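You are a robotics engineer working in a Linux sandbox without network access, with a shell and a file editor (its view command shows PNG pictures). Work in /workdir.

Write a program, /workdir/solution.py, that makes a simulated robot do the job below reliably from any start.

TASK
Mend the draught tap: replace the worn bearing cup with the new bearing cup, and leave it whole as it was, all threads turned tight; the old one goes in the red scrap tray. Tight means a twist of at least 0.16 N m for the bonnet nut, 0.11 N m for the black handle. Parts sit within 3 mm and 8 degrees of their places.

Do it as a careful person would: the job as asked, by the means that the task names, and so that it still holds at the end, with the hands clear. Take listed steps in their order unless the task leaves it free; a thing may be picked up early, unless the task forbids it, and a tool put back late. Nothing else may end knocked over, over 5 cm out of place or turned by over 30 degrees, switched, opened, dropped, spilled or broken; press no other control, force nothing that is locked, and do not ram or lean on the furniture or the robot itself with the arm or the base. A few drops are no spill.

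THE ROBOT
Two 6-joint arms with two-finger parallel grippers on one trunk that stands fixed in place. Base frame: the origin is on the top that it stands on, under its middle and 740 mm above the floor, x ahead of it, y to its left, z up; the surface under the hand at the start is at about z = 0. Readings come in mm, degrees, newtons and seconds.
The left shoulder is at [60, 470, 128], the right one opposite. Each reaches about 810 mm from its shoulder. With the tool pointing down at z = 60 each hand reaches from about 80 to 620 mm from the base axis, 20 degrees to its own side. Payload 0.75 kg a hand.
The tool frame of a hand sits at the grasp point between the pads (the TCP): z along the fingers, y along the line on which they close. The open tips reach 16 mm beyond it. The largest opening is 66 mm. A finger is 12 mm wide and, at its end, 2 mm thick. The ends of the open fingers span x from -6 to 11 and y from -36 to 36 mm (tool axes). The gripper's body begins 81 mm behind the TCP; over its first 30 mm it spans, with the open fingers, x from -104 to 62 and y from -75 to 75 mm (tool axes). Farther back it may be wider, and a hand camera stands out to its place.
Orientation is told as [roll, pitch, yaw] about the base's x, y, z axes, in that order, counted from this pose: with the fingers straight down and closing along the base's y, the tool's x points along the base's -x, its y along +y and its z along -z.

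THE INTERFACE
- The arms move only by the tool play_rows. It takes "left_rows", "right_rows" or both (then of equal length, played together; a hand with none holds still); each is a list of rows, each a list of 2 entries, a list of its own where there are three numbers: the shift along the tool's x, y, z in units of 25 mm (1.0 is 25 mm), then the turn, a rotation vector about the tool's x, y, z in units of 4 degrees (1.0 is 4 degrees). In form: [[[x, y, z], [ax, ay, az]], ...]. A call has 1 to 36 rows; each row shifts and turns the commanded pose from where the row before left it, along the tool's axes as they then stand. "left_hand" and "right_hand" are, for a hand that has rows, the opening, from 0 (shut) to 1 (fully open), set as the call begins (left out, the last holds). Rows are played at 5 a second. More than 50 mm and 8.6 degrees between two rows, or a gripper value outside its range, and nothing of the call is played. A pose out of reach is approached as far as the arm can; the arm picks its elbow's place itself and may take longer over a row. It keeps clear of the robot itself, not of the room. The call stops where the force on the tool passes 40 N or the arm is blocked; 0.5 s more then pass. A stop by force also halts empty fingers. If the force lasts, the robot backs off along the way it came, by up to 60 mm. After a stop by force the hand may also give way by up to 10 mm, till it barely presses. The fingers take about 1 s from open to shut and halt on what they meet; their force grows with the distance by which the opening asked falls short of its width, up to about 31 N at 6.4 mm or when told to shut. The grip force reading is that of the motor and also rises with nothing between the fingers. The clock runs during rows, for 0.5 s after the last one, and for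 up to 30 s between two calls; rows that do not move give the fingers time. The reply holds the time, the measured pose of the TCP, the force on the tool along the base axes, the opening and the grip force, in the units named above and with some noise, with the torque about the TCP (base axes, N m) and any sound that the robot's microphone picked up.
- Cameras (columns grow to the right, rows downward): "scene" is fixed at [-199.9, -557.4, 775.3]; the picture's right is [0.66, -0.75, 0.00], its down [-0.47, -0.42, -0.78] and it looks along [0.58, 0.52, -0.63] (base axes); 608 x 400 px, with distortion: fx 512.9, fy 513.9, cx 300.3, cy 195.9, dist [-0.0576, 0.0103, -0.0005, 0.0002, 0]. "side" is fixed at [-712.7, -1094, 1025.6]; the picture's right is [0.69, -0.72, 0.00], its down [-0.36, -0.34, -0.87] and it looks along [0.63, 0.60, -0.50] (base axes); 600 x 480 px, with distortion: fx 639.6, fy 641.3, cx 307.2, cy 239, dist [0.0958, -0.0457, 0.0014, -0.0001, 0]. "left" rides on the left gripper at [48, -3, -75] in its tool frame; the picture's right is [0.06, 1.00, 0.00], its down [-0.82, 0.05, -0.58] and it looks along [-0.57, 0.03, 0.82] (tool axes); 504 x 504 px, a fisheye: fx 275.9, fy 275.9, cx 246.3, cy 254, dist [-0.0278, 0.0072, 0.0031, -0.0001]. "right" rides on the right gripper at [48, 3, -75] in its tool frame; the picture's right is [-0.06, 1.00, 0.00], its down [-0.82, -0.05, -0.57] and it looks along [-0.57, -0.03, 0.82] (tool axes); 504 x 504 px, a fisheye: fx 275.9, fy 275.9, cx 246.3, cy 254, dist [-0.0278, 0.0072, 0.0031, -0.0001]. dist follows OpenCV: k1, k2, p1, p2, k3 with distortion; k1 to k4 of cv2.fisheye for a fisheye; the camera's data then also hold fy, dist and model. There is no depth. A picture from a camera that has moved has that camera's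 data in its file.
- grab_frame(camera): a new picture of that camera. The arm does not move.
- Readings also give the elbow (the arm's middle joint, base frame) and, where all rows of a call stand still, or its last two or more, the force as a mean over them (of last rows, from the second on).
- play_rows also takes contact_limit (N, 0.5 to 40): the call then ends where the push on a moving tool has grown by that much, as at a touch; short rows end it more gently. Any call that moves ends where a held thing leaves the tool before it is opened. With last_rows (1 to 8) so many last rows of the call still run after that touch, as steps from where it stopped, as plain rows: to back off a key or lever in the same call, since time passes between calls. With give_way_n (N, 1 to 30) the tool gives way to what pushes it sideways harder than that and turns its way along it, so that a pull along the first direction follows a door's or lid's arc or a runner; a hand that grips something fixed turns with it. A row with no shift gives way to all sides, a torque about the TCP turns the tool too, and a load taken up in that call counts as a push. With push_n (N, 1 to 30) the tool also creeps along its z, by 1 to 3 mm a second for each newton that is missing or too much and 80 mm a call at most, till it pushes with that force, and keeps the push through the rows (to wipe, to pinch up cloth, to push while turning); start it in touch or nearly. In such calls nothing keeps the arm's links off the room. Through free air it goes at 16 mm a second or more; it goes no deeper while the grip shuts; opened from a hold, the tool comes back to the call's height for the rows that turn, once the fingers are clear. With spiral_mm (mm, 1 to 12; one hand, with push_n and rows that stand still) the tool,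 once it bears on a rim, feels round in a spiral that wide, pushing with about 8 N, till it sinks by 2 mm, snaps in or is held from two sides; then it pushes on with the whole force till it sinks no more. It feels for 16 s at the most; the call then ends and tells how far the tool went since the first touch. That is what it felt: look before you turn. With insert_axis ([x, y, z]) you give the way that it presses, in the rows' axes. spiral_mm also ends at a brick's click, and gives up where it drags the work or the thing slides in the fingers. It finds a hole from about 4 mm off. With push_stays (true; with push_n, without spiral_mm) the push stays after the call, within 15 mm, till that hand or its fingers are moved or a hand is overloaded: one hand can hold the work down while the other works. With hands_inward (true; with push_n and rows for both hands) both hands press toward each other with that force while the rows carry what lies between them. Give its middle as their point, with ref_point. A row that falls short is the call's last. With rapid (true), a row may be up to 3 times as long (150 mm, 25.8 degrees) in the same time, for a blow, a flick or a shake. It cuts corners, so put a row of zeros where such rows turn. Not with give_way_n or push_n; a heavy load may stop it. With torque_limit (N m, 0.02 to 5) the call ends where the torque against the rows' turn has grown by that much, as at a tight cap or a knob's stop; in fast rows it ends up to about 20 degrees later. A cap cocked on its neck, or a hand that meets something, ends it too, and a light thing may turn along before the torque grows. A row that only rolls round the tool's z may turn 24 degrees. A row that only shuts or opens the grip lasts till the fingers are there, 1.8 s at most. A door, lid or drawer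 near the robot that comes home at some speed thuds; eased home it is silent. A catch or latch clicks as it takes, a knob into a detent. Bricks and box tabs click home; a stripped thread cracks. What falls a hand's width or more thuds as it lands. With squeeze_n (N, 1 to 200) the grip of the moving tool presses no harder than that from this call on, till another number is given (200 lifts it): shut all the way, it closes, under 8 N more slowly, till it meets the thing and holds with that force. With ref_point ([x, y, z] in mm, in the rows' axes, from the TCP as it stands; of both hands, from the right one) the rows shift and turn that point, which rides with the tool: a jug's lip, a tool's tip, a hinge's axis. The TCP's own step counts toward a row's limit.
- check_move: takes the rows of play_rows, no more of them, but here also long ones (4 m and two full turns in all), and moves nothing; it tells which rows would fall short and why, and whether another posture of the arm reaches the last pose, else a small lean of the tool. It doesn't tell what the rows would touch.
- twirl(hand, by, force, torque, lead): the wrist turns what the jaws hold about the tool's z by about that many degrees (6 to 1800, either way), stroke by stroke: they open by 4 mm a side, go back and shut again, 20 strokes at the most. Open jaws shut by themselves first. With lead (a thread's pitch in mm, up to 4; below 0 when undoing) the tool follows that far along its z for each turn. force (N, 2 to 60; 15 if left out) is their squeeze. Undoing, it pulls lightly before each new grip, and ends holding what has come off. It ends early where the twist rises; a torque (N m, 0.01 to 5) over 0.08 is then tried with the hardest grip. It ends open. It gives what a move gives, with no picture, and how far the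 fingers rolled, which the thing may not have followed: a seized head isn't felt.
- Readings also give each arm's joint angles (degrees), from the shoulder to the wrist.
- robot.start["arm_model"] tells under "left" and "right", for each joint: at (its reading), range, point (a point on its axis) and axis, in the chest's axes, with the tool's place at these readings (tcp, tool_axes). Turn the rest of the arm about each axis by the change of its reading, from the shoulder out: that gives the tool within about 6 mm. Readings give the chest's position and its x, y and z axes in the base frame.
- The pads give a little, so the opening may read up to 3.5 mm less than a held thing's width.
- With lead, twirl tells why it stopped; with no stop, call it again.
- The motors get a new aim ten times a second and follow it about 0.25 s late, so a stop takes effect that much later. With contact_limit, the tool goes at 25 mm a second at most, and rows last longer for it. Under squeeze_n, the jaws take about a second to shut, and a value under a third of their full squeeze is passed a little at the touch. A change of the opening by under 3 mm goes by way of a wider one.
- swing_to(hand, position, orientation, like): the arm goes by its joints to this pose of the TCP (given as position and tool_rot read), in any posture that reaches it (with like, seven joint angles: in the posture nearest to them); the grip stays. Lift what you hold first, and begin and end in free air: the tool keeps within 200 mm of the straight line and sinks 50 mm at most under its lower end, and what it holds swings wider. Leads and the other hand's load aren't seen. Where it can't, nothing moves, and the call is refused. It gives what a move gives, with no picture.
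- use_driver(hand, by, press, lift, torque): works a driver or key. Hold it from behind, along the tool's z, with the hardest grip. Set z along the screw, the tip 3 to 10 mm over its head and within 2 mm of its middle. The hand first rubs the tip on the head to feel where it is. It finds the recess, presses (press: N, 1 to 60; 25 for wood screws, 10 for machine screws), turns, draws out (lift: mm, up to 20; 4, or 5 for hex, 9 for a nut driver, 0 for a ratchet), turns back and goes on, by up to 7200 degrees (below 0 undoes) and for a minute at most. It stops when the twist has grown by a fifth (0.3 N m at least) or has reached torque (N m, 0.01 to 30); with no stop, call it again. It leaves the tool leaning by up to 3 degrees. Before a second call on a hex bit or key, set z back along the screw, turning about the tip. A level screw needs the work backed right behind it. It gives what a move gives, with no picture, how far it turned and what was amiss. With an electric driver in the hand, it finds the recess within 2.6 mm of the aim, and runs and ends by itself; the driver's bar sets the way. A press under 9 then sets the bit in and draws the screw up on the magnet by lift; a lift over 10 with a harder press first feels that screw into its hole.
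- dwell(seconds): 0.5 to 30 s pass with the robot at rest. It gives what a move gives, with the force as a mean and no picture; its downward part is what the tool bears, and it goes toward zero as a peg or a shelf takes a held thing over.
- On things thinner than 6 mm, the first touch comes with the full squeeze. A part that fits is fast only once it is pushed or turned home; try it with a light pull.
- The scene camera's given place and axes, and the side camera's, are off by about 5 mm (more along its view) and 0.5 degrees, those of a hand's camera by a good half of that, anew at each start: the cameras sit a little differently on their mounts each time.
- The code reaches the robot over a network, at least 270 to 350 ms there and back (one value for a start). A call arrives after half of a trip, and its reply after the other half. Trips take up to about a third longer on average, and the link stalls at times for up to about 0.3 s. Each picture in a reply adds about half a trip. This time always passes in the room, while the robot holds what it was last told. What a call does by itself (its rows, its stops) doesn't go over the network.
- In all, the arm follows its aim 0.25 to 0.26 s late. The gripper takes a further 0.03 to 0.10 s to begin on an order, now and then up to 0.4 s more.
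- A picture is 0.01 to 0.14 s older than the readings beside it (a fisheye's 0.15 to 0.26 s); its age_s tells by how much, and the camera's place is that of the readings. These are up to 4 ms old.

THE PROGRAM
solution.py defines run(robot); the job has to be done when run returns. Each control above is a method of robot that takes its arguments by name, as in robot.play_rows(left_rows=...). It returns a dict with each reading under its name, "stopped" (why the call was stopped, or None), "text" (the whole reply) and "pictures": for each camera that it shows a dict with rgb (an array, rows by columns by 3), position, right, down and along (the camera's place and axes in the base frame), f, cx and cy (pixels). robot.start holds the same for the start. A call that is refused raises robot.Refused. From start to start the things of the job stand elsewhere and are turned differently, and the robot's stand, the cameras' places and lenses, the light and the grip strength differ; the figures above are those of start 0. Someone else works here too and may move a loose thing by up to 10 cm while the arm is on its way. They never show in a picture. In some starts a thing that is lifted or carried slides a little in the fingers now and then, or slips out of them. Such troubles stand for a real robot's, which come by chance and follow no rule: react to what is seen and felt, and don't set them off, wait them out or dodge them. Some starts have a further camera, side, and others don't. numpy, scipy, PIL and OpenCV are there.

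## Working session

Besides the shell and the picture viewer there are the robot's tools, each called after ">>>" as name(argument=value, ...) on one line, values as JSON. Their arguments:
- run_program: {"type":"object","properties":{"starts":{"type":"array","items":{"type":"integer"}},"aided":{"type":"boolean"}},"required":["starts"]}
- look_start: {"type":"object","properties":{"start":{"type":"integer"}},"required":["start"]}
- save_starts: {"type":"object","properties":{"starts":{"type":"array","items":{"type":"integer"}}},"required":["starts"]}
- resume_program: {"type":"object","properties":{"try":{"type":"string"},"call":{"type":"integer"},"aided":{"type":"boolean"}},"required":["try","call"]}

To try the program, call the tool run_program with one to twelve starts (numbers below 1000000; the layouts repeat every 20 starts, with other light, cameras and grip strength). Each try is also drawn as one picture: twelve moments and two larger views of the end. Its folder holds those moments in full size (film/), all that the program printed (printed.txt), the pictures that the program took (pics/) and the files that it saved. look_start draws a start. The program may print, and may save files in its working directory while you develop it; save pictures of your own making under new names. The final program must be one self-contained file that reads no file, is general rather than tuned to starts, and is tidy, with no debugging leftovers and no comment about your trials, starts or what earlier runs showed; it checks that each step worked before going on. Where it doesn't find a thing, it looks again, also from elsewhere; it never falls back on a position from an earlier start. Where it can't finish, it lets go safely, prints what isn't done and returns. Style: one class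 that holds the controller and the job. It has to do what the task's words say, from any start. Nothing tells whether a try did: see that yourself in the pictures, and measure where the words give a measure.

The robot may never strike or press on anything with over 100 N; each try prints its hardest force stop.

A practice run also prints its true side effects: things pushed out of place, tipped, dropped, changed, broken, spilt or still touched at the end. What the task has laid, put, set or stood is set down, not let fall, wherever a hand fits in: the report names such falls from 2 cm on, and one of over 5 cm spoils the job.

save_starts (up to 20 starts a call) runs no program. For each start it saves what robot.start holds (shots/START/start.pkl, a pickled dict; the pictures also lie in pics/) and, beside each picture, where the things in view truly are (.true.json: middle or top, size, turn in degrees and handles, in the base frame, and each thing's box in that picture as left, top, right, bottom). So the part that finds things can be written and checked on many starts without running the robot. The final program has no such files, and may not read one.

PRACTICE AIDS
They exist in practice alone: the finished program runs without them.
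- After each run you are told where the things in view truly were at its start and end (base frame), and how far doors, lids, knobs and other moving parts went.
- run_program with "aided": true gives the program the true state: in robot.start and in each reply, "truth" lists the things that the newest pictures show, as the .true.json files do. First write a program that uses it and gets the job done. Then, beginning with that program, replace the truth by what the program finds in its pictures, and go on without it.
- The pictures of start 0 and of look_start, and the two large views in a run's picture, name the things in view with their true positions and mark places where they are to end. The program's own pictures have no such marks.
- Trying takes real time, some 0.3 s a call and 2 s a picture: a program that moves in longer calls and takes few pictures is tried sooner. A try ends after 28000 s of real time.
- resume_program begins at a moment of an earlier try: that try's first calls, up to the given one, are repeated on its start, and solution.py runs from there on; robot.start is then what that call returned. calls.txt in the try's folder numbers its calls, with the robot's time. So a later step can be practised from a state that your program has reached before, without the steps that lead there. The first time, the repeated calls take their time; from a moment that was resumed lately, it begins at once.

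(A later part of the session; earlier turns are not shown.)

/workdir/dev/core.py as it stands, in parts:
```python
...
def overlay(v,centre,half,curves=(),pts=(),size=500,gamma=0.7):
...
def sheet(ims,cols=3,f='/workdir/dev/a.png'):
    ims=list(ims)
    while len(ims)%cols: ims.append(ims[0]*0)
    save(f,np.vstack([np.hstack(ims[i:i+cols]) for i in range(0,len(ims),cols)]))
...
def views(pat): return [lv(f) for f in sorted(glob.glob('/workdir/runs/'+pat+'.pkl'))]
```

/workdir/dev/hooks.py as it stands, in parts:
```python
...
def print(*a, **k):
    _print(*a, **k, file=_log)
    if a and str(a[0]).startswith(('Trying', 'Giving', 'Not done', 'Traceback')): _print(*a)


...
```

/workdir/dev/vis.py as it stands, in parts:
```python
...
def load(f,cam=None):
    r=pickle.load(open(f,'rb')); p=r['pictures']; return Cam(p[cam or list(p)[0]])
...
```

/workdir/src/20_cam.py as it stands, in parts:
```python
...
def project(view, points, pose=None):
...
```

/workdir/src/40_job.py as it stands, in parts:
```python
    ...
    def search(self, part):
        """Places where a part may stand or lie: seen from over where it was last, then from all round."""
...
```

View /workdir/runs/041_start171/film.png

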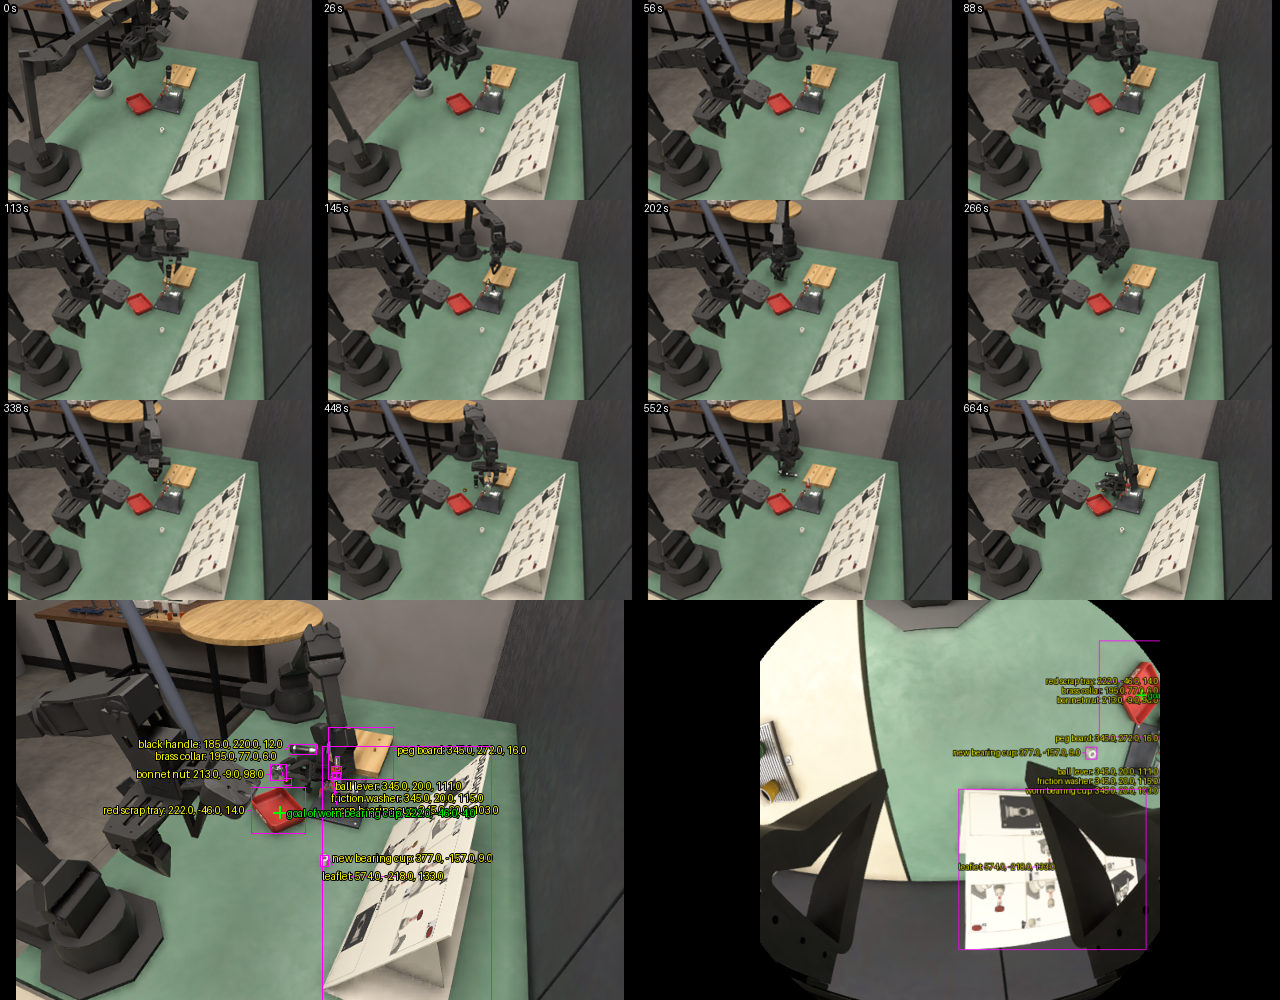

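```bash
cd /workdir; awk '$1>=244 && $1<=262' runs/041_start171/trace.txt | cut -c1-260; python3 - <<'E'
import re,glob,numpy as np
rows=[]
for f in glob.glob('runs/0[34]*/trace.txt'):
    for l in open(f):
        m=re.search(r'aim-read \[(.*?)\] rot \[(.*?)\]',l)
        if m:
            a=np.array(m[1].split(),float); r=np.array(m[2].split(),float)
            rows.append((np.linalg.norm(a),np.linalg.norm(r),f.split('/')[1],l[:200]))
a=np.array([r[:2] for r in rows]); print(len(a),np.percentile(a,[50,90,99,99.9],axis=0))
for r in sorted(rows,reverse=True):
    if '041_start171' not in r[2] and (r[0]>33 or r[1]>7): print(round(r[0]),round(r[1]),r[2],r[3])
d=[]
for f in glob.glob('runs/0[34]*/log.txt'):
    for l in open(f):
        m=re.search(r'droop \[(.*?)\] drag \[(.*?)\]',l)
        if m and '041_start171' not in f: d.append([np.abs(np.array(m[k].split(),float)).max() for k in (1,2)])
print(np.percentile(d,[50,90,99,99.9,100],axis=0))
E
```

```text
245 turn_over/travel l n=7 tool [-221.2  186.2   80.3] aim-read [-2.7 -3.2 -0.9] rot [0.1 0.6 0.6] op 50.0 F [1.7, 4.9, 0.4] q [ 96.6  11.3 115.5 -27.9  85.  -31.3]
246 lower_to/settle_at l n=21 tool [-222.2  182.8   40.3] aim-read [-1.7  0.2 -0.9] rot [0.2 0.9 0.5] op 50.0 F [0.2, 0.2, -0.6] q [ 96.8  16.8 116.9 -28.5  78.8 -27.8]
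247 lower_to/settle_at l n=16 tool [-224.4  184.2   39.6] aim-read [-1.2 -0.2 -0.6] rot [0.2 0.8 0.7] op 50.0 F [0.0, 1.6, 0.0] q [ 97.   16.6 117.3 -28.1  78.5 -27.9]
248 turn_over/lower_to l n=3 tool [-225.6  183.6   30.2] aim-read [-1.3  3.1 -4.8] rot [0.9 0.9 0.8] op 50.0 F [0.5, -1.1, 1.9] q [ 97.   17.9 117.4 -27.8  77.1 -27.3]
249 turn_over/lower_to l n=2 tool [-226.   183.2   24.3] aim-read [ 0.4  3.7 -5. ] rot [1.  0.6 0.9] op 50.0 F [0.0, -1.8, 2.3] q [ 97.   18.7 117.6 -27.8  76.1 -27.1]
250 turn_over/lower_to l n=1 tool [-224.1  183.4   19.4] aim-read [ 0.1  3.9 -4.3] rot [1.  0.5 0.9] op 50.0 F [-1.2, -1.5, 2.1] q [ 96.7  19.4 117.8 -28.1  75.2 -26.9]
251 stand_up/turn_over l n=1 tool [-223.6  184.3   18.9] aim-read [-0.4  3.  -3.8] rot [0.9 0.7 0.7] op 32.8 F [-1.6, -0.4, 2.8] q [ 96.7  19.4 118.  -28.3  75.2 -26.5]
252 turn_over/rise l n=6 tool [-223.6  183.6   75.4] aim-read [-2.5 -3.4  3.4] rot [-0.9  0.8  0.2] op 32.8 F [-0.2, 0.3, -3.6] q [ 96.7  12.4 114.9 -27.5  84.6 -30.8]
253 turn_over/travel l n=27 tool [-253.9  336.7   99.9] aim-read [  30.5 -141.8  -42.2] rot [-46.   14.1  10.7] op 32.8 F [5.5, -5.6, 1.5] q [ 68.4 -21.7 141.6   3.8  84.2 -70.1]
254 lower_to/settle_at l n=17 tool [-254.3  336.7   99.7] aim-read [  30.6 -141.6  -55. ] rot [-45.9  14.1  10.7] op 32.8 F [5.4, -4.6, 2.1] q [ 68.4 -21.8 141.7   3.8  84.2 -70.1]
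255 lower_to/settle_at l n=36 tool [-254.4  336.7   99.7] aim-read [  62.7 -283.7 -109.4] rot [-78.1  23.6  17.5] op 32.8 F [5.3, -4.4, 2.4] q [ 68.4 -21.8 141.7   3.9  84.2 -70.1]
256 lower_to/settle_at l n=2 tool [-254.4  336.7   99.8] aim-read [  62.5 -282.9 -109.5] rot [-77.9  23.5  17.4] op 32.8 F [3.9, -6.2, 1.6] q [ 68.3 -21.9 141.7   4.   84.1 -70.3]
257 lower_to/settle_at l n=36 tool [-254.3  336.8   99.7] aim-read [  94.5 -425.2 -163.9] rot [-110.    33.    24.1] op 32.8 F [5.0, -6.1, 0.6] q [ 68.3 -22.  141.8   3.9  84.1 -70.3]
258 lower_to/settle_at l n=2 tool [-254.3  336.9   99.7] aim-read [  94.3 -424.4 -163.9] rot [-110.    33.    24.1] op 32.8 F [5.9, -5.2, -0.6] q [ 68.2 -22.  141.8   3.9  84.1 -70.3]
259 lower_to/settle_at l n=36 tool [-254.2  336.9   99.9] aim-read [ 126.3 -566.8 -218.5] rot [-141.7   42.2   30.7] op 32.8 F [5.8, -6.9, 1.3] q [ 67.9 -22.3 141.9   4.1  84.  -70.4]
260 lower_to/settle_at l n=2 tool [-254.2  337.    99.9] aim-read [ 126.1 -566.  -218.5] rot [-141.7   42.2   30.7] op 32.8 F [5.0, -4.5, 0.9] q [ 67.9 -22.3 141.9   4.1  84.  -70.4]
261 set_down/lower_to l n=32 tool [-254.2  336.9  100.1] aim-read [ 158.7 -703.7 -287.6] rot [165.1 -49.8 -36.3] op 32.8 F [3.8, -7.3, 0.3] q [ 67.6 -22.5 142.    4.3  83.9 -71.1]
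262 set_down/lower_to l n=25 tool [-164.   408.1  119.8] aim-read [  95.7 -894.9 -353.1] rot [164.7 -49.3 -38.7] op 32.8 F [-2.8, -0.3, -2.3] q [  19.   -26.   139.1   -0.1   87.1 -117.6]
37019 [[  5.45710546   0.80622577]
 [ 10.93663568   1.34164079]
 [ 21.10400819   2.70891113]
 [331.24747121  25.74392387]]
1003 28 041_start165 478 give_up r n=1 tool [-161.8   37.8  117. ] aim-read [-128.9   -9.1 -994.4] rot [-26.7   2.9   8.1] op 65.6 F [0.3, -1.1, 0.1] q [ 85.6  22.8  79.2   1.6  76.3 -93.1]

1003 28 041_start165 477 close_in/lower_to r n=8 tool [-162.2   37.8  117. ] aim-read [-128.5   -9.1 -994.4] rot [-26.7   3.    8. ] op 45.8 F [2.9, -2.2, 3.7] q [ 85.7  22.8  79.2   1.5  76.3 -93. ]

965 27 041_start165 476 close_in/lower_to r n=8 tool [-162.3   37.8  117.1] aim-read [-122.8  -10.  -956.6] rot [-26.    3.    7.8] op 45.8 F [2.8, -2.1, 3.8] q [ 85.7  22.8  79.2   1.5  76.3 -93. ]

929 26 041_start165 479 give_up/rise r n=36 tool [-139.6 -132.9  455.3] aim-read [ -86.4  167.3 -909.7] rot [-25.    2.6   6.6] op 65.6 F [-1.2, -4.3, -6.9] q [ 77.7   0.1  42.1   3.9 125.8 -96.6]

926 27 041_start165 475 close_in/lower_to r n=8 tool [-162.3   37.8  117.1] aim-read [-117.2  -10.9 -918.8] rot [-25.3   2.9   7.6] op 45.8 F [2.4, -1.9, 4.6] q [ 85.7  22.8  79.2   1.5  76.3 -93. ]

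888 26 041_start165 474 close_in/lower_to r n=8 tool [-162.3   37.8  117.2] aim-read [-111.6  -11.7 -881. ] rot [-24.5   2.9   7.4] op 45.8 F [3.8, -1.7, 4.6] q [ 85.7  22.8  79.2   1.5  76.3 -93. ]

850 25 041_start165 473 close_in/lower_to r n=8 tool [-162.3   37.9  117.3] aim-read [-106.   -12.6 -843.2] rot [-23.8   2.9   7.2] op 45.8 F [3.5, -3.8, 4.4] q [ 85.7  22.8  79.1   1.5  76.3 -93. ]

812 24 041_start165 472 close_in/lower_to r n=8 tool [-162.3   37.9  117.4] aim-read [-100.4  -13.4 -805.3] rot [-23.1   2.8   7. ] op 45.8 F [2.2, -3.3, 4.0] q [ 85.7  22.8  79.1   1.5  76.3 -93. ]

773 23 041_start165 471 close_in/lower_to r n=12 tool [-162.3   37.9  117.4] aim-read [ -94.9  -14.2 -767.3] rot [-22.3   2.8   6.8] op 45.8 F [1.6, -2.4, 4.1] q [ 85.7  22.8  79.1   1.5  76.3 -93. ]

756 21 041_start165 480 give_up/rise r n=15 tool [-139.5 -133.   455.5] aim-read [ -60.6  169.6 -734.5] rot [-19.8   2.1   5.3] op 65.6 F [-2.0, -3.2, -5.7] q [ 77.5   0.2  41.9   4.2 126.  -96.6]

752 173 041_start165 481 give_up/travel r n=30 tool [-139.7 -140.6  459.5] aim-read [  94.  -270.7 -694.8] rot [  -7.9   -0.6 -173.1] op 65.6 F [0.9, 4.1, 6.6] q [ 77.2  -1.5  43.    4.3 125.6 -96.8]

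717 22 041_start165 470 close_in/lower_to r n=12 tool [-162.4   37.8  117.6] aim-read [ -86.9  -15.4 -711.5] rot [-21.3   2.7   6.5] op 45.8 F [2.8, -1.3, 4.0] q [ 85.7  22.7  79.2   1.5  76.2 -93. ]

662 21 041_start165 469 close_in/lower_to r n=25 tool [-162.4   37.8  117.7] aim-read [ -79.   -16.6 -657.2] rot [-20.3   2.7   6.2] op 45.8 F [2.7, -2.2, 5.0] q [ 85.7  22.7  79.2   1.5  76.2 -93. ]

541 16 041_start165 468 lower_to/settle_at r n=26 tool [-162.4   37.8  117.8] aim-read [ -62.9   -8.6 -537.3] rot [-15.2   2.3   5.1] op 45.8 F [2.5, -2.5, 4.2] q [ 85.7  22.7  79.2   1.5  76.2 -93. ]

470 14 041_start165 467 lower_to/settle_at r n=26 tool [-162.4   37.8  117.9] aim-read [ -53.1  -10.1 -466.5] rot [-12.6   2.2   4.4] op 45.8 F [2.9, -2.3, 4.5] q [ 85.7  22.7  79.2   1.5  76.3 -93. ]

398 11 041_start165 466 lower_to/settle_at r n=26 tool [-162.4   37.8  118.1] aim-read [ -43.3  -11.5 -395.6] rot [-10.1   2.    3.7] op 45.8 F [2.5, -1.8, 4.6] q [ 85.7  22.7  79.1   1.5  76.3 -93. ]

331 9 041_start165 448 close_in/lower_to r n=1 tool [-169.1   40.    36.8] aim-read [ -31.   -25.7 -328.8] rot [-8.1  1.5  2.5] op 45.8 F [1.2, -1.6, 2.3] q [86.5 30.1 83.1  1.8 68.2 41.5]

331 9 041_start165 449 recover r n=1 tool [-167.    39.8   36.1] aim-read [ -33.1  -25.5 -328.1] rot [-8.1  1.6  2.6] op 65.5 F [-0.2, -1.7, 1.9] q [86.3 30.1 83.2  1.6 68.1 41.4]

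330 8 041_start165 461 examine/travel r n=6 tool [-168.3   29.5  183.3] aim-read [ -25.    -5.4 -329. ] rot [-7.9  1.4  2.2] op 65.6 F [0.0, 0.9, 1.2] q [86.1 19.4 71.7  2.  87.2 41.6]

330 8 041_start165 459 look_over/travel r n=8 tool [-169.2   21.8  233. ] aim-read [ -24.     1.8 -328.7] rot [-8.1  1.3  1.8] op 65.6 F [-0.1, 1.0, 1.5] q [86.1 18.2 64.1  2.1 95.9 41.3]

327 9 041_start165 447 close_in/lower_to r n=1 tool [-169.2   40.    36.8] aim-read [ -30.8  -25.7 -324.5] rot [-8.   1.5  2.5] op 45.8 F [0.4, -1.8, 1.8] q [86.5 30.1 83.1  1.8 68.2 41.5]

326 8 041_start165 465 lower_to/settle_at r n=23 tool [-162.7   35.8  118.6] aim-read [ -33.5  -12.9 -324.4] rot [-7.4  1.9  3. ] op 45.8 F [2.1, 1.0, -0.4] q [ 85.8  22.7  79.1   1.4  77.  -93. ]

324 8 041_start165 463 close_in/travel r n=30 tool [-173.4   25.9  173. ] aim-read [ -22.4   -3.2 -323.7] rot [-7.3  1.8  2.4] op 45.8 F [-1.4, -7.5, -1.6] q [ 86.9  19.1  74.2   1.5  85.6 -92.4]

323 8 041_start165 446 close_in/lower_to r n=1 tool [-169.2   40.    36.9] aim-read [ -30.6  -25.7 -320.2] rot [-7.9  1.5  2.5] op 45.8 F [0.7, -2.0, 2.5] q [86.5 30.1 83.2  1.9 68.1 41.4]

321 8 041_start165 454 refit/find_lever r n=5 tool [  9.  -48.2 229.5] aim-read [ -18.    11.1 -319.9] rot [-7.4  1.1  2.6] op 65.6 F [-2.9, -4.5, -3.6] q [ 61.2  14.5  70.5   3.4  94.7 -62.8]

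318 8 041_start165 445 close_in/lower_to r n=1 tool [-169.3   40.    37. ] aim-read [ -30.5  -25.8 -315.9] rot [-7.8  1.6  2.5] op 45.8 F [0.3, -1.5, 1.6] q [86.5 30.1 83.2  1.9 68.1 41.5]

317 8 041_start165 452 refit/find_lever r n=1 tool [ -1.2 -49.  225.6] aim-read [ -22.2    7.4 -316.1] rot [-7.1  1.   2.2] op 65.6 F [3.2, 6.8, 2.6] q [ 62.3  13.5  72.6   3.3  93.8 -27. ]

316 6 041_start165 450 recover/rise r n=16 tool [-162.4   32.   212.3] aim-read [ -22.     0.9 -315.3] rot [-5.9  1.4  1.8] op 65.6 F [0.0, 3.0, -0.9] q [85.4 19.5 66.1  1.9 91.7 41.3]

316 7 041_start165 456 refit/find_lever r n=9 tool [-13.4 -43.4 224.5] aim-read [ -24.4    6.3 -314.9] rot [-7.1  1.1  2. ] op 65.6 F [2.8, 6.5, 2.0] q [64.1 13.3 73.   3.2 93.4  9.5]

315 7 041_start165 451 find_lever/travel r n=8 tool [ -2.  -49.9 236.6] aim-read [ -21.4    8.3 -314.1] rot [-7.   0.9  2.2] op 65.6 F [2.6, 6.7, 2.5] q [ 62.3  13.5  70.5   3.3  96.1 -27. ]

314 8 041_start165 444 close_in/lower_to r n=1 tool [-169.3   40.    37. ] aim-read [ -30.4  -25.8 -311.4] rot [-7.7  1.6  2.5] op 45.8 F [0.3, -1.7, 2.2] q [86.5 30.1 83.2  1.9 68.1 41.5]

310 7 041_start165 458 find_lever/rise r n=9 tool [-12.7 -69.3 320.1] aim-read [ -18.    18.8 -308.8] rot [-6.4  0.7  2.1] op 65.6 F [-0.5, -1.2, -2.2] q [ 61.    9.8  59.5   6.4 106.8   8.6]

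310 8 041_start165 443 close_in/lower_to r n=1 tool [-169.4   40.    37.1] aim-read [ -30.3  -25.8 -307.1] rot [-7.7  1.7  2.4] op 45.8 F [0.8, -1.7, 2.0] q [86.5 30.  83.2  1.8 68.  41.5]

305 8 041_start165 442 close_in/lower_to r n=2 tool [-169.4   40.    37.2] aim-read [ -30.2  -25.9 -302.7] rot [-7.6  1.8  2.4] op 45.8 F [0.1, -1.7, 1.3] q [86.5 30.  83.2  1.8 68.  41.5]

297 8 041_start165 441 close_in/lower_to r n=2 tool [-169.5   40.1   37.3] aim-read [ -30.2  -25.9 -294.7] rot [-7.4  1.9  2.4] op 45.8 F [0.2, -2.8, 1.6] q [86.6 30.  83.2  1.8 68.1 41.5]

292 8 041_start165 440 close_in/lower_to r n=9 tool [-170.6   41.1   40.4] aim-read [ -30.   -26.1 -289.3] rot [-7.4  1.9  2.4] op 45.8 F [-0.5, 1.0, 0.9] q [86.7 29.8 83.   1.8 68.2 41.6]

263 6 041_start165 421 recover r n=1 tool [-170.8   38.7   39.8] aim-read [ -29.1  -20.8 -260.2] rot [-5.6  1.8  2.3] op 65.8 F [0.6, -0.4, 2.1] q [  86.8   29.6   83.4    1.6   68.3 -137.9]

262 6 041_start165 420 close_in/lower_to r n=2 tool [-173.1   38.8   39.7] aim-read [ -26.8  -20.9 -260.1] rot [-5.7  1.6  2.2] op 45.9 F [1.1, 0.2, 2.7] q [  87.    29.6   83.5    1.8   68.2 -137.9]

262 6 041_start165 431 look_over/travel r n=9 tool [-174.6   34.5  238.2] aim-read [ -18.5   -1.5 -261.2] rot [-5.7  1.7  1.7] op 65.9 F [0.7, 1.9, 3.1] q [86.9 21.7 57.6  1.9 99.1 42.8]

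259 6 041_start165 424 refit/find_lever r n=1 tool [ -8.6 -36.6 241.4] aim-read [ -14.7    4.  -259. ] rot [-5.5  1.4  1.8] op 65.9 F [0.4, 1.8, 1.9] q [ 63.9  15.1  67.2   3.2  97.  -24.9]

257 6 041_start165 419 close_in/lower_to r n=2 tool [-173.1   38.9   39.7] aim-read [ -27.3  -20.4 -254.5] rot [-5.6  1.6  2.1] op 45.9 F [0.2, 0.8, 2.6] q [  87.    29.6   83.4    1.8   68.2 -137.9]

256 5 041_start165 435 close_in/travel r n=22 tool [-173.9   37.1  177.6] aim-read [ -18.5   -4.5 -255.7] rot [-4.7  1.5  2.2] op 45.8 F [-0.7, -7.2, -2.5] q [86.9 21.9 68.9  2.  88.7 43.1]

256 5 041_start165 433 examine/travel r n=23 tool [-174.3   35.3  182.5] aim-read [ -17.5   -3.8 -255.6] rot [-4.4  1.7  1.8] op 65.9 F [-0.5, -6.2, -1.8] q [ 87.   21.7  68.2   1.8  89.7 117.9]

255 5 041_start165 438 lower_to/settle_at r n=26 tool [-168.    46.1   46.8] aim-read [ -24.   -16.5 -253.6] rot [-4.3  1.7  2.2] op 45.8 F [-0.8, -1.4, -0.5] q [86.5 30.5 80.4  1.5 70.5 42. ]

255 5 041_start165 426 refit/find_lever r n=5 tool [  5.1 -33.7 236.5] aim-read [ -14.1    5.6 -254.2] rot [-4.8  1.   2.1] op 65.9 F [-3.1, -6.6, -3.5] q [ 62.5  17.5  64.6   3.4  98.  -61.1]

254 5 041_start165 437 lower_to/settle_at r n=23 tool [-170.4   43.   120.1] aim-read [ -22.5  -10.5 -253.2] rot [-4.6  1.5  2.1] op 45.8 F [0.1, 1.9, -0.2] q [86.5 24.6 75.7  2.  79.3 42.5]

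254 5 041_start165 439 lower_to/settle_at r n=16 tool [-169.4   40.1   45.6] aim-read [ -24.   -16.5 -252.7] rot [-4.5  1.7  1.9] op 45.8 F [1.1, 1.1, -0.4] q [86.7 29.5 82.3  1.5 69.7 41.6]

254 5 041_start165 423 find_lever/travel r n=30 tool [-10.3 -40.1 249.1] aim-read [ -13.1    7.5 -253.8] rot [-4.8  1.1  1.7] op 65.9 F [-3.7, -5.5, -3.3] q [ 63.9  15.1  65.8   3.2  99.2 -24.9]

254 5 041_start165 430 find_lever/rise r n=9 tool [-23.6 -43.4 338.1] aim-read [ -12.1   14.  -253.4] rot [-4.6  1.2  1.5] op 65.9 F [-3.4, -6.0, -5.5] q [ 64.2  17.2  44.9   5.9 114.4  12.9]

251 6 041_start165 418 close_in/lower_to r n=2 tool [-173.1   38.9   39.8] aim-read [ -27.8  -19.7 -249. ] rot [-5.5  1.7  2.1] op 45.9 F [1.4, 0.8, 2.4] q [  87.    29.6   83.4    1.8   68.2 -137.9]

250 5 041_start165 428 refit/find_lever r n=9 tool [-19.3 -30.6 231.5] aim-read [ -18.4    2.4 -249.2] rot [-4.6  0.9  1.6] op 65.9 F [3.6, 6.2, 2.7] q [65.5 15.9 68.   3.2 96.5 11.5]

247 4 041_start165 422 recover/rise r n=16 tool [-169.5   41.9  209.6] aim-read [ -17.6   -2.2 -246.3] rot [-3.3  1.7  1.5] op 65.9 F [1.4, -0.2, -3.6] q [  86.5   22.4   62.1    1.5   93.7 -137. ]

246 6 041_start165 417 close_in/lower_to r n=2 tool [-173.2   38.9   39.9] aim-read [ -28.2  -19.1 -243.5] rot [-5.4  1.8  2.1] op 45.9 F [1.4, 0.5, 3.9] q [  87.    29.6   83.4    1.8   68.3 -137.9]

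240 6 041_start165 416 close_in/lower_to r n=2 tool [-173.2   38.9   40. ] aim-read [ -28.7  -18.5 -237.9] rot [-5.3  1.8  2. ] op 45.8 F [1.1, 1.3, 1.4] q [  87.    29.6   83.4    1.8   68.3 -137.9]

235 6 041_start165 415 close_in/lower_to r n=2 tool [-173.2   38.8   40.4] aim-read [ -29.3  -17.8 -232.4] rot [-5.1  1.9  2. ] op 45.8 F [0.5, 0.6, 3.0] q [  87.    29.5   83.4    1.8   68.3 -137.9]

229 6 041_start165 414 close_in/lower_to r n=3 tool [-173.2   38.8   40.5] aim-read [ -29.8  -17.2 -226.7] rot [-5.   1.9  1.9] op 45.8 F [0.5, 0.4, 2.3] q [  87.    29.5   83.4    1.8   68.3 -137.9]

219 6 041_start165 413 close_in/lower_to r n=2 tool [-173.2   38.9   40.7] aim-read [ -30.6  -16.4 -216.7] rot [-4.9  2.   1.9] op 45.8 F [0.6, 1.2, 1.0] q [  87.    29.5   83.4    1.8   68.4 -137.9]

211 5 041_start165 412 close_in/lower_to r n=8 tool [-173.2   38.9   40.9] aim-read [ -31.3  -15.5 -208.3] rot [-4.7  2.1  1.8] op 45.8 F [1.5, 0.9, 2.1] q [  87.    29.5   83.4    1.8   68.4 -137.9]

198 21 039_start143 574 give_up/travel l n=18 tool [-118.7  504.2  122.5] aim-read [ 66.5 -42.2 181.7] rot [12.8 17.1 -0.5] op 66.0 F [3.0, -0.5, 1.5] q [ -8.8 -39.5 144.3   7.9  69.4 -10.8]

194 5 041_start165 393 recover r n=1 tool [-167.7   40.6   36. ] aim-read [ -33.6  -11.7 -190.4] rot [-3.5  2.5  1.9] op 65.8 F [0.6, 0.8, 0.1] q [ 86.7  30.5  82.6   0.9  68.6 -62.7]

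193 5 041_start165 392 close_in/lower_to r n=1 tool [-170.6   40.4   36.2] aim-read [ -30.7  -11.5 -190.6] rot [-3.6  2.4  1.7] op 45.5 F [3.0, -0.3, 5.5] q [ 87.   30.4  82.8   1.   68.5 -62.6]
< truncated lines 144-351 >
...9.6] aim-read [-22.2  14.3 -37.9] rot [5.6 5.2 1. ] op 47.8 F [0.5, -2.4, 39.1] q [63.4 25.  91.7 -0.5 56.9 82.9]

46 4 041_start162 144 turn_over/lower_to l n=3 tool [ 68.2 157.7  36.7] aim-read [ -7.    5.7 -45.3] rot [ 1.6  3.2 -0.1] op 37.4 F [-0.4, 0.2, 1.0] q [  35.7   22.    97.7   -3.4   59.9 -142.6]

46 1 041_start165 329 examine/travel r n=4 tool [-172.8   45.2  155.2] aim-read [  1.   -4.7 -45.7] rot [0.8 0.1 1.2] op 65.7 F [-0.6, 7.9, 1.3] q [86.7 25.9 66.8  2.3 89.3 43.1]

46 1 041_start165 327 look_over/travel r n=8 tool [-172.8   44.2  205. ] aim-read [  0.3  -4.1 -45.6] rot [0.6 0.2 0.7] op 65.7 F [0.8, 9.4, 2.9] q [86.6 25.9 57.2  2.2 98.7 42.7]

45 4 041_start167 348 turn_over/lower_to r n=1 tool [  47.4 -143.7   22.7] aim-read [-30.9  10.1 -31.8] rot [-2.1  3.1  2.1] op 38.8 F [3.9, -5.0, 25.2] q [50.2 40.2 68.4 -1.5 73.3 49.7]

45 6 041_start167 246 turn_over/lower_to r n=4 tool [ -58.4 -185.2   41.4] aim-read [-12.9 -16.  -40.3] rot [-4.4  3.6 -0.2] op 37.9 F [0.9, 0.1, 2.9] q [ 68.9  17.7 108.1 -35.   52.8 -79.2]

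44 4 041_start167 347 turn_over/lower_to r n=1 tool [  48.  -144.4   22.6] aim-read [-29.3   9.5 -31.8] rot [-2.2  2.9  2.1] op 39.2 F [5.3, -4.5, 26.2] q [50.  40.3 68.4 -1.4 73.4 49.8]

43 4 036_start209 105 recover r n=1 tool [315.   66.2  32.2] aim-read [-11.4 -10.7 -40.5] rot [-3.2  3.   0.1] op 54.1 F [-0.6, -1.2, 2.8] q [ 45.   60.8  35.1   1.9  46.4 105.8]

43 7 041_start169 466 close_in/lower_to r n=3 tool [-60.5  -0.9  36.5] aim-read [-16.8 -25.2 -31.1] rot [-5.6  3.6 -0.1] op 47.6 F [1.7, 1.0, 36.3] q [74.3 23.7 94.5  1.1 56.4 75.5]

43 4 041_start167 346 turn_over/lower_to r n=1 tool [  49.1 -145.4   22.5] aim-read [-27.4   8.6 -31.8] rot [-2.3  2.6  2.1] op 38.8 F [2.3, -8.5, 23.2] q [49.8 40.4 68.1 -1.2 73.6 49.8]

43 7 036_start209 126 turn_over/lower_to r n=1 tool [327.6  75.2  27.2] aim-read [ -5.4 -13.3 -40.3] rot [-5.7  4.7  0.3] op 33.9 F [-1.3, -1.1, 8.6] q [ 44.7  62.2  35.6   2.5  39.2 105.2]

42 4 041_start169 493 close_in/lower_to r n=8 tool [-70.5 -10.   41. ] aim-read [ -3.6  -9.5 -41.1] rot [-3.   1.1  2.2] op 47.5 F [-3.5, -5.5, 6.2] q [  74.9   23.    94.5    1.8   59.9 -103.5]

42 6 041_start167 419 turn_over/lower_to r n=3 tool [   0.1 -108.5   31.2] aim-read [-13.3 -14.5 -37.4] rot [-4.6  3.3  0.5] op 36.8 F [6.4, 7.8, 29.5] q [56.3 38.5 69.8 -0.7 72.3  6.3]

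42 1 041_start165 313 close_in/lower_to r n=2 tool [-170.1   39.9   39.8] aim-read [ -2.4  -4.4 -41.4] rot [-0.5  0.6  1.1] op 45.6 F [0.7, 0.8, 2.6] q [86.6 30.1 82.5  1.8 69.1 42. ]

42 18 039_start143 568 close_in/lower_to l n=2 tool [279.8  94.1  24.9] aim-read [-12.    3.2 -39.6] rot [10.5 14.6  0.3] op 49.9 F [-15.8, 12.9, 21.0] q [ 35.3  61.4  33.1   1.8  53.5 140.9]

41 2 041_start165 318 recover/rise r n=13 tool [-169.2   45.4  168. ] aim-read [  0.2  -1.7 -41.3] rot [1.6 0.3 0.7] op 65.7 F [0.3, 0.8, -3.0] q [86.3 25.9 64.4  2.1 91.7 43.2]

41 13 039_start143 548 close_in/lower_to l n=2 tool [279.1  92.1  27.1] aim-read [ -6.8   8.4 -39.8] rot [ 7.9 10.8  0.3] op 49.9 F [-12.4, 7.7, 21.9] q [35.4 60.9 33.9  2.  52.8 35.8]

41 13 039_start143 552 recover/rise l n=14 tool [262.2  99.9 119.5] aim-read [ 30.2 -23.4  15.5] rot [ 7.4 10.5  0.3] op 66.1 F [5.8, -4.0, -1.4] q [35.7 42.4 55.4  2.3 39.8 34.8]

41 4 041_start167 345 turn_over/lower_to r n=2 tool [  49.5 -145.9   22.5] aim-read [-24.8   7.  -31.9] rot [-2.5  2.6  1.6] op 38.8 F [-1.2, -8.9, 23.2] q [49.7 40.3 68.3 -1.1 73.5 49.5]

41 10 039_start143 530 recover l n=1 tool [283.3  96.2  27.3] aim-read [-13.8   0.9 -38.4] rot [ 5.9  8.1 -0.2] op 65.9 F [0.6, -0.1, 0.6] q [ 34.9  60.3  35.3   2.   51.3 -24.1]

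41 5 041_start169 606 close_in/lower_to r n=1 tool [-71.1  -9.6  23.6] aim-read [ 15.  -21.6 -31.1] rot [-4.3  0.9 -2.8] op 48.5 F [-6.3, 2.2, 34.7] q [  74.9   24.8   95.3    2.    57.6 -135. ]

40 3 041_start168 271 turn_over/lower_to r n=3 tool [  -2.1 -232.1   41.2] aim-read [-13.2  -4.1 -38. ] rot [-2.5  2.4  0.4] op 38.4 F [0.8, 1.4, 0.1] q [ 50.   35.   77.8  -6.2  91.  -13.3]

40 3 041_start162 114 turn_over/lower_to l n=2 tool [ 77.7 159.   36.1] aim-read [ -4.7   5.1 -39.3] rot [ 1.9  1.6 -0.8] op 36.1 F [0.1, 1.2, 3.6] q [29.3 37.6 74.2  9.  90.3 28.7]

40 4 041_start167 344 turn_over/lower_to r n=2 tool [  50.8 -149.4   22.6] aim-read [-22.3   6.4 -32.1] rot [-2.6  2.5  1.6] op 39.0 F [-2.3, -10.8, 24.1] q [49.3 39.9 69.  -1.  73.2 49.3]

39 4 041_start167 350 stand_up/turn_over r n=1 tool [  37.6 -135.    22.7] aim-read [-23.2   2.4 -31.7] rot [-2.5  2.8  1.3] op 33.6 F [4.2, -2.3, 24.1] q [51.4 40.2 68.4 -0.9 73.2 49.7]

39 3 041_start162 280 turn_over/lower_to l n=9 tool [ 70.7 157.3  39.2] aim-read [ -8.4   5.  -37.5] rot [1.2 2.9 0.6] op 36.0 F [-0.2, 0.5, 3.0] q [ 44.   32.8  82.4 -22.1  82.5 140.3]

38 4 041_start169 618 close_in/lower_to r n=1 tool [-72.9 -11.3  24. ] aim-read [ 26.1 -11.7 -25.5] rot [-1.7 -0.1 -3.4] op 49.2 F [-0.1, 3.1, -0.5] q [  75.    25.3   94.4    2.3   59.6 -134.8]

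38 7 036_start209 125 turn_over/lower_to r n=1 tool [327.8  75.6  27.1] aim-read [ -4.7 -12.2 -36. ] rot [-5.4  4.4  0.3] op 34.8 F [5.3, 6.6, 10.9] q [ 44.8  62.4  35.3   2.4  39.3 105.2]

38 5 041_start169 605 close_in/lower_to r n=1 tool [-71.1  -9.6  23.6] aim-read [ 13.9 -20.6 -29. ] rot [-4.1  0.9 -2.6] op 48.5 F [-7.5, 3.6, 34.5] q [  74.9   24.8   95.3    2.    57.6 -135. ]

38 3 041_start162 171 turn_over/lower_to l n=8 tool [ 73.7 159.   38.9] aim-read [ -8.4   5.8 -36.8] rot [ 1.9  2.3 -0.8] op 36.0 F [-0.2, 0.7, 2.8] q [  29.5   37.    75.     9.1   90.5 -151.1]

38 5 041_start167 418 turn_over/lower_to r n=9 tool [   0.5 -108.5   31. ] aim-read [-18.1  -6.  -32.5] rot [-3.9  3.   1. ] op 37.0 F [4.5, -1.3, 24.5] q [56.3 39.  69.  -0.8 73.2  6.8]

37 9 039_start143 529 close_in/lower_to l n=1 tool [278.1  91.8  24.7] aim-read [ -8.6   5.3 -35.9] rot [5.6 7.5 0.3] op 49.9 F [-14.4, 11.3, 19.1] q [ 35.4  60.4  35.3   2.   51.7 -24.1]

37 3 036_start209 104 turn_over/lower_to r n=1 tool [312.1  65.1  26.6] aim-read [ -8.5  -9.6 -34.9] rot [-2.6  2.   0. ] op 35.3 F [0.7, 0.0, 13.3] q [ 45.1  61.2  35.    2.2  47.3 105.6]

37 4 041_start167 351 recover r n=1 tool [  31.7 -127.5   23.1] aim-read [-17.4  -5.  -32. ] rot [-3.2  3.   0.4] op 53.3 F [4.9, 2.6, 23.4] q [52.3 40.2 68.4 -0.7 72.6 49.7]

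37 18 039_start143 567 close_in/lower_to l n=2 tool [280.   93.9  25. ] aim-read [ -9.3   2.2 -35.3] rot [10.4 14.3  0.5] op 50.0 F [-3.5, 4.0, 19.8] q [ 35.2  61.6  32.8   2.   53.7 140.5]

36 3 041_start162 218 turn_over/lower_to l n=8 tool [ 71.7 156.9  36.9] aim-read [ -7.7   4.7 -35.3] rot [ 1.4  2.8 -0.4] op 37.4 F [-0.4, 1.2, -1.2] q [ 35.5  22.8  96.3  -3.3  61.  -52.9]

36 13 039_start143 547 close_in/lower_to l n=2 tool [279.2  92.   27.1] aim-read [ -5.5   6.9 -35.2] rot [ 7.6 10.4  0.4] op 49.9 F [-14.8, 10.2, 18.5] q [35.4 61.1 33.4  2.  53.2 35.7]

36 1 041_start165 312 close_in/lower_to r n=2 tool [-170.1   39.7   39.8] aim-read [ -2.6  -4.2 -35.8] rot [-0.4  0.6  1. ] op 45.6 F [0.8, 1.5, 2.9] q [86.6 30.  82.6  1.8 69.1 42. ]

36 3 041_start162 253 turn_over/lower_to l n=8 tool [ 71.7 162.9  36.6] aim-read [ -7.2   4.2 -34.7] rot [ 1.7  2.4 -0.3] op 38.1 F [-0.8, 0.4, 2.1] q [ 34.7  22.3  97.1  -2.8  60.7 125.9]

36 5 041_start169 604 close_in/lower_to r n=1 tool [-71.   -9.7  23.6] aim-read [ 12.8 -19.5 -26.9] rot [-3.7  0.8 -2.5] op 48.4 F [-6.3, 2.6, 30.2] q [  74.9   24.9   95.2    2.    57.8 -135.1]

35 8 039_start143 532 look_over/travel l n=5 tool [258.7 111.2 132.1] aim-read [ 21.7 -19.3  20.4] rot [4.8 6.9 0.3] op 66.2 F [2.4, -1.4, -1.9] q [35.  39.9 57.2  2.4 41.2  4.7]

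35 4 041_start167 343 turn_over/lower_to r n=2 tool [  51.  -150.3   22.5] aim-read [-17.    0.6 -30.6] rot [-3.   2.5  0.6] op 38.4 F [-1.7, -6.7, 22.1] q [49.2 39.6 69.6 -0.9 72.6 48.4]

35 4 041_start169 617 close_in/lower_to r n=1 tool [-72.  -12.3  23.7] aim-read [ 23.4 -11.2 -23.2] rot [-1.6 -0.  -3.2] op 49.5 F [-12.7, -12.6, 30.4] q [  74.9   25.3   94.4    2.3   59.8 -134.8]

34 3 041_start162 143 turn_over/lower_to l n=2 tool [ 68.  158.1  36.5] aim-read [ -5.7   4.4 -33.7] rot [ 1.4  2.7 -0.2] op 37.0 F [-10.4, 7.3, 37.9] q [  35.7   22.    97.7   -3.4   59.9 -142.5]

34 4 041_start167 306 turn_over/lower_to r n=6 tool [  42.7 -110.5   44. ] aim-read [ -8.4 -10.1 -31.8] rot [-3.5  1.8  0.2] op 38.1 F [4.2, 4.4, 25.1] q [ 52.5  42.3  60.4  -0.9  77.  -15. ]

34 6 036_start209 124 turn_over/lower_to r n=1 tool [328.2  75.9  27.3] aim-read [ -3.8 -10.8 -31.9] rot [-4.9  3.8  0.3] op 35.6 F [0.3, 0.0, 9.6] q [ 44.7  62.9  33.9   2.6  40.5 105.2]

34 9 039_start143 528 close_in/lower_to l n=1 tool [278.3  91.7  24.8] aim-read [ -7.5   4.9 -32.3] rot [5.3 7.3 0.4] op 50.2 F [-3.5, 3.6, 20.1] q [ 35.4  60.7  34.9   2.   52.  -24.1]

33 4 041_start167 342 turn_over/lower_to r n=10 tool [  51.1 -150.5   22.6] aim-read [-11.5  -5.9 -30.9] rot [-3.   2.6  0.2] op 38.1 F [1.5, -1.4, 21.7] q [49.2 39.5 69.7 -1.  72.5 48.3]

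33 4 041_start169 603 close_in/lower_to r n=1 tool [-71.1  -9.7  23.7] aim-read [ 11.8 -18.5 -24.9] rot [-3.5  0.7 -2.4] op 48.4 F [-3.9, 2.8, 26.9] q [  74.9   25.    95.1    2.    58.  -135. ]

33 3 036_start209 103 turn_over/lower_to r n=1 tool [311.9  64.9  26.5] aim-read [ -7.3  -9.  -31.1] rot [-2.3  1.8  0. ] op 35.2 F [-6.0, -4.8, 9.2] q [ 45.1  61.   35.3   2.3  47.1 105.6]

32 17 039_start143 566 close_in/lower_to l n=2 tool [280.3  93.8  25. ] aim-read [ -6.6   1.2 -30.8] rot [ 9.9 13.6  0.6] op 50.5 F [-3.3, 3.8, 19.3] q [ 35.2  62.6  30.6   2.   55.5 140.5]

31 14 039_start143 555 examine/travel l n=3 tool [256.9 103.5 100.6] aim-read [ 27.  -15.8   2.3] rot [ 8.3 11.5  0.7] op 66.1 F [-8.4, 6.3, -0.1] q [35.7 43.2 56.4  2.4 40.8  4.8]

31 12 039_start143 546 close_in/lower_to l n=2 tool [279.2  91.9  27.2] aim-read [ -4.1   5.4 -30.6] rot [ 7.3 10.1  0.5] op 49.9 F [-9.9, 6.5, 18.9] q [35.4 61.3 33.1  1.9 53.5 35.7]

30 14 039_start143 557 close_in/travel l n=20 tool [255.9 104.2  93.7] aim-read [ 26.4 -13.9   2.5] rot [ 8.3 11.5  1. ] op 50.0 F [-7.0, 5.7, -1.0] q [ 35.6  43.7  56.4   2.6  41.1 139.3]

30 9 039_start143 527 close_in/lower_to l n=1 tool [278.   91.6  24.8] aim-read [ -6.1   4.3 -28.7] rot [5.  7.  0.5] op 50.0 F [-12.8, 10.4, 16.2] q [ 35.5  60.7  34.8   2.   52.2 -24.1]

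28 9 039_start143 531 recover/rise l n=13 tool [271.2 101.4 114.1] aim-read [21.6 -9.3 16. ] rot [5.3 6.8 0.5] op 66.2 F [7.5, -4.4, -0.2] q [ 35.   44.7  51.8   2.8  41.7 -25.1]

26 16 039_start143 565 close_in/lower_to l n=2 tool [279.4  94.3  25. ] aim-read [ -3.1  -0.4 -26.3] rot [ 9.6 13.3  0.6] op 50.5 F [-15.5, 11.9, 18.2] q [ 35.2  62.4  30.8   1.9  55.6 140.5]

26 12 039_start143 545 close_in/lower_to l n=2 tool [279.4  91.7  27.2] aim-read [ -2.8   3.9 -26. ] rot [7.  9.6 0.5] op 50.2 F [-4.3, 2.1, 16.7] q [35.4 61.9 31.6  2.  54.6 35.7]

26 8 039_start143 526 close_in/lower_to l n=1 tool [278.1  91.5  24.9] aim-read [ -5.    3.8 -25.1] rot [4.7 6.9 0.5] op 49.9 F [-1.1, 2.8, 17.6] q [ 35.5  60.8  34.5   1.7  52.3 -24. ]

26 7 036_start209 131 look_over/travel r n=16 tool [308.7  55.7 139.7] aim-read [15.6 19.2  6.8] rot [-5.8  4.6  0.7] op 65.7 F [-3.1, -2.6, -2.3] q [44.6 42.  57.1  3.4 28.8 -0.4]

22 8 039_start143 525 close_in/lower_to l n=1 tool [277.9  91.5  25. ] aim-read [ -3.7   3.  -21.5] rot [4.5 6.7 0.6] op 49.8 F [-8.1, 6.6, 11.9] q [ 35.5  60.7  34.7   1.8  52.3 -24.2]

21 11 039_start143 544 close_in/lower_to l n=2 tool [279.1  92.   27.2] aim-read [ -1.1   2.1 -21.3] rot [6.7 9.2 0.5] op 50.1 F [-10.3, 7.9, 13.1] q [35.4 62.2 31.1  2.  55.2 35.7]

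21 10 039_start143 534 examine/travel l n=3 tool [266.4 105.1 101.2] aim-read [ 14.9 -14.1   1.7] rot [6. 8. 0.] op 66.2 F [-8.5, 5.7, -0.7] q [35.  44.8 53.4  2.6 41.9  5. ]

19 10 039_start143 536 close_in/travel l n=6 tool [266.8 104.6  95.8] aim-read [ 14.7 -11.9   2. ] rot [5.6 7.9 0.3] op 50.0 F [-8.4, 5.9, -1.0] q [35.1 46.1 51.4  2.3 43.9 34.9]

19 8 036_start209 130 recover/rise r n=13 tool [320.3  66.6 118.6] aim-read [11.5 13.9  5.7] rot [-5.7  5.1  0.3] op 54.8 F [9.1, 8.4, -0.2] q [ 44.6  47.1  51.7   3.4  28.8 103.8]

19 16 039_start143 564 close_in/lower_to l n=2 tool [277.   96.   25.1] aim-read [  0.9  -2.2 -18.4] rot [ 9.1 12.6  0.6] op 50.4 F [-12.3, 9.9, 11.5] q [ 35.3  62.   31.4   1.8  56.3 140.6]

18 8 039_start143 524 close_in/lower_to l n=1 tool [278.1  91.5  25.1] aim-read [ -2.7   2.3 -17.9] rot [4.3 6.5 0.6] op 49.9 F [0.2, 0.6, 13.3] q [ 35.6  60.8  34.4   1.6  52.5 -24. ]

17 14 039_start143 559 lower_to/settle_at l n=23 tool [269.5  96.3  34. ] aim-read [13.3 -6.5  7.8] rot [ 8.1 11.   0.3] op 50.0 F [0.9, -0.3, -0.8] q [ 35.5  53.8  47.5   2.2  43.6 140.3]

14 7 039_start143 523 close_in/lower_to l n=2 tool [278.1  91.4  25.1] aim-read [ -1.5   1.5 -14.2] rot [4.1 6.1 0.6] op 49.9 F [-11.2, 7.9, 8.6] q [ 35.5  61.2  33.5   1.7  53.2 -24.2]

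14 14 039_start143 562 lower_to/settle_at l n=16 tool [275.6  96.5  32.8] aim-read [10.8 -6.7  6.4] rot [ 8.4 11.3  0.4] op 50.0 F [8.5, -6.1, -0.3] q [ 35.3  60.1  33.9   2.   55.1 140.5]

14 14 039_start143 561 lower_to/settle_at l n=16 tool [275.7  96.2  30.9] aim-read [11.5 -6.2  4.8] rot [ 8.3 11.1  0.3] op 50.0 F [-7.7, 5.7, -1.3] q [ 35.3  60.5  33.5   1.9  55.2 140.6]

14 14 039_start143 560 lower_to/settle_at l n=16 tool [275.9  95.3  40.9] aim-read [12.2 -6.   1.2] rot [ 8.5 11.4  0.3] op 50.0 F [-2.1, 1.4, 0.1] q [ 35.3  58.1  36.8   2.2  52.5 140.3]

13 11 039_start143 543 close_in/lower_to l n=2 tool [279.   92.2  27.4] aim-read [  0.8  -0.4 -13.1] rot [6.3 8.9 0.5] op 50.1 F [0.6, 0.3, 8.6] q [35.4 62.3 30.7  1.9 55.6 35.7]

13 9 039_start143 538 lower_to/settle_at l n=23 tool [274.1  98.1  34.8] aim-read [ 7.6 -5.6  8.6] rot [5.4 7.1 0.2] op 50.0 F [-5.3, 3.5, -0.5] q [35.1 54.4 46.1  2.6 44.1 35.1]

13 15 039_start143 563 close_in/lower_to l n=6 tool [276.3  96.4  25. ] aim-read [  2.7  -2.5 -12. ] rot [ 9.  12.5  0.6] op 49.9 F [-13.7, 10.5, 7.7] q [ 35.3  61.8  31.8   1.9  56.2 140.5]

12 9 039_start143 540 lower_to/settle_at l n=16 tool [276.9  94.9  32.5] aim-read [ 7.8 -5.   8.2] rot [5.4 7.4 0.3] op 50.0 F [-5.2, 4.4, -1.9] q [35.4 59.6 35.2  1.7 53.2 35.6]

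12 9 039_start143 541 lower_to/settle_at l n=16 tool [276.5  95.2  36.6] aim-read [ 8.1 -5.3  7.7] rot [5.3 7.3 0.3] op 50.0 F [-4.5, 2.3, -0.9] q [35.4 59.7 34.1  1.7 54.6 35.8]

10 9 039_start143 539 lower_to/settle_at l n=16 tool [276.4  94.   40.1] aim-read [ 7.9 -4.9  4.5] rot [5.6 7.2 0.2] op 50.0 F [-0.8, 1.1, -1.4] q [35.4 58.2 36.9  2.  52.  35.6]

7 10 039_start143 542 close_in/lower_to l n=5 tool [277.4  94.2  27.2] aim-read [ 2.9 -2.9 -6.2] rot [5.7 8.1 0.5] op 50.1 F [-11.9, 8.2, 5.2] q [35.4 62.1 31.   1.9 56.2 35.7]

[[ 3.7     5.2   ]
 [ 7.9     7.8   ]
 [12.864  10.2   ]
 [24.314  13.2582]
 [54.6    25.    ]]
```

```bash
cd /workdir; python3 - <<'E'
import re,glob,numpy as np
rows=[];d=[]
for f in glob.glob('runs/03[0-4]*/trace.txt'):
    log=open(f.replace('trace','log')).read()
    if 'Trying' in log: continue
    for l in open(f):
        m=re.search(r'aim-read \[(.*?)\] rot \[(.*?)\].* F \[(.*?)\] q \[(.*?)\]',l)
        a=np.array(m[1].split(),float); r=np.array(m[2].split(),float); q=np.array(m[4].split(),float); F=np.array(m[3].split(','),float)
        rows.append((np.linalg.norm(a),np.linalg.norm(r),q[2],-q[1],F[2] if l.split()[1].endswith('/lower_to') else 0))
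    for m in re.finditer(r'droop \[(.*?)\] drag \[(.*?)\]',log): d.append(np.r_[np.array(m[1].split(),float),np.array(m[2].split(),float)])
np.set_printoptions(suppress=True,precision=1)
print(len(rows)); print(np.percentile(rows,[50,99,99.9,100],axis=0)); print(np.percentile(d,[0,0.2,50,99.8,100],axis=0))
E
cd dev; cat > o4.py <<'E'
from core import *
st=pickle.load(open('/workdir/shots/164/start.pkl','rb')); print(st['arm_model']['left']['range'])
vs=views('041_start169/v*_study')+views('041_start171/v*_study')
ims=[]
for v in [vs[k] for k in (1,2,4,7,8,10)]:
    g=[project(v,[[x,0,z] for z in range(0,101,2)]) for x in (-70,-60,-50,-40)]
    h=[project(v,[[x,0,z] for x in range(-70,1,2)]) for z in (20,40,60,80)]
    ims.append(overlay(v,project(v,[-25,0,50]),80,g,h,450))
sheet(ims)
E
python3 o4.py
```

```text
19445
[[  5.4   0.8  68.9 -26.8   0. ]
 [ 15.3   1.9 135.4  23.8   2.6]
 [ 19.7   2.3 141.   24.8   3.3]
 [ 23.7   3.3 145.   30.1  10. ]]
[[ -5.9  -6.   -3.2  -5.2  -4.6 -11.4]
 [ -4.9  -5.2  -2.4  -5.   -4.3 -10.2]
 [ -0.5   0.1   3.5  -1.    1.6  -5. ]
 [  3.8   5.1  14.2   2.9   5.    3.9]
 [  4.8   6.4  15.    3.8   5.2   6.7]]
[[-175.0, 175.0], [-104.0, 70.0], [0.0, 0.0], [2.0, 178.0], [-175.0, 175.0], [-105.0, 126.0], [-175.0, 175.0]]
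```

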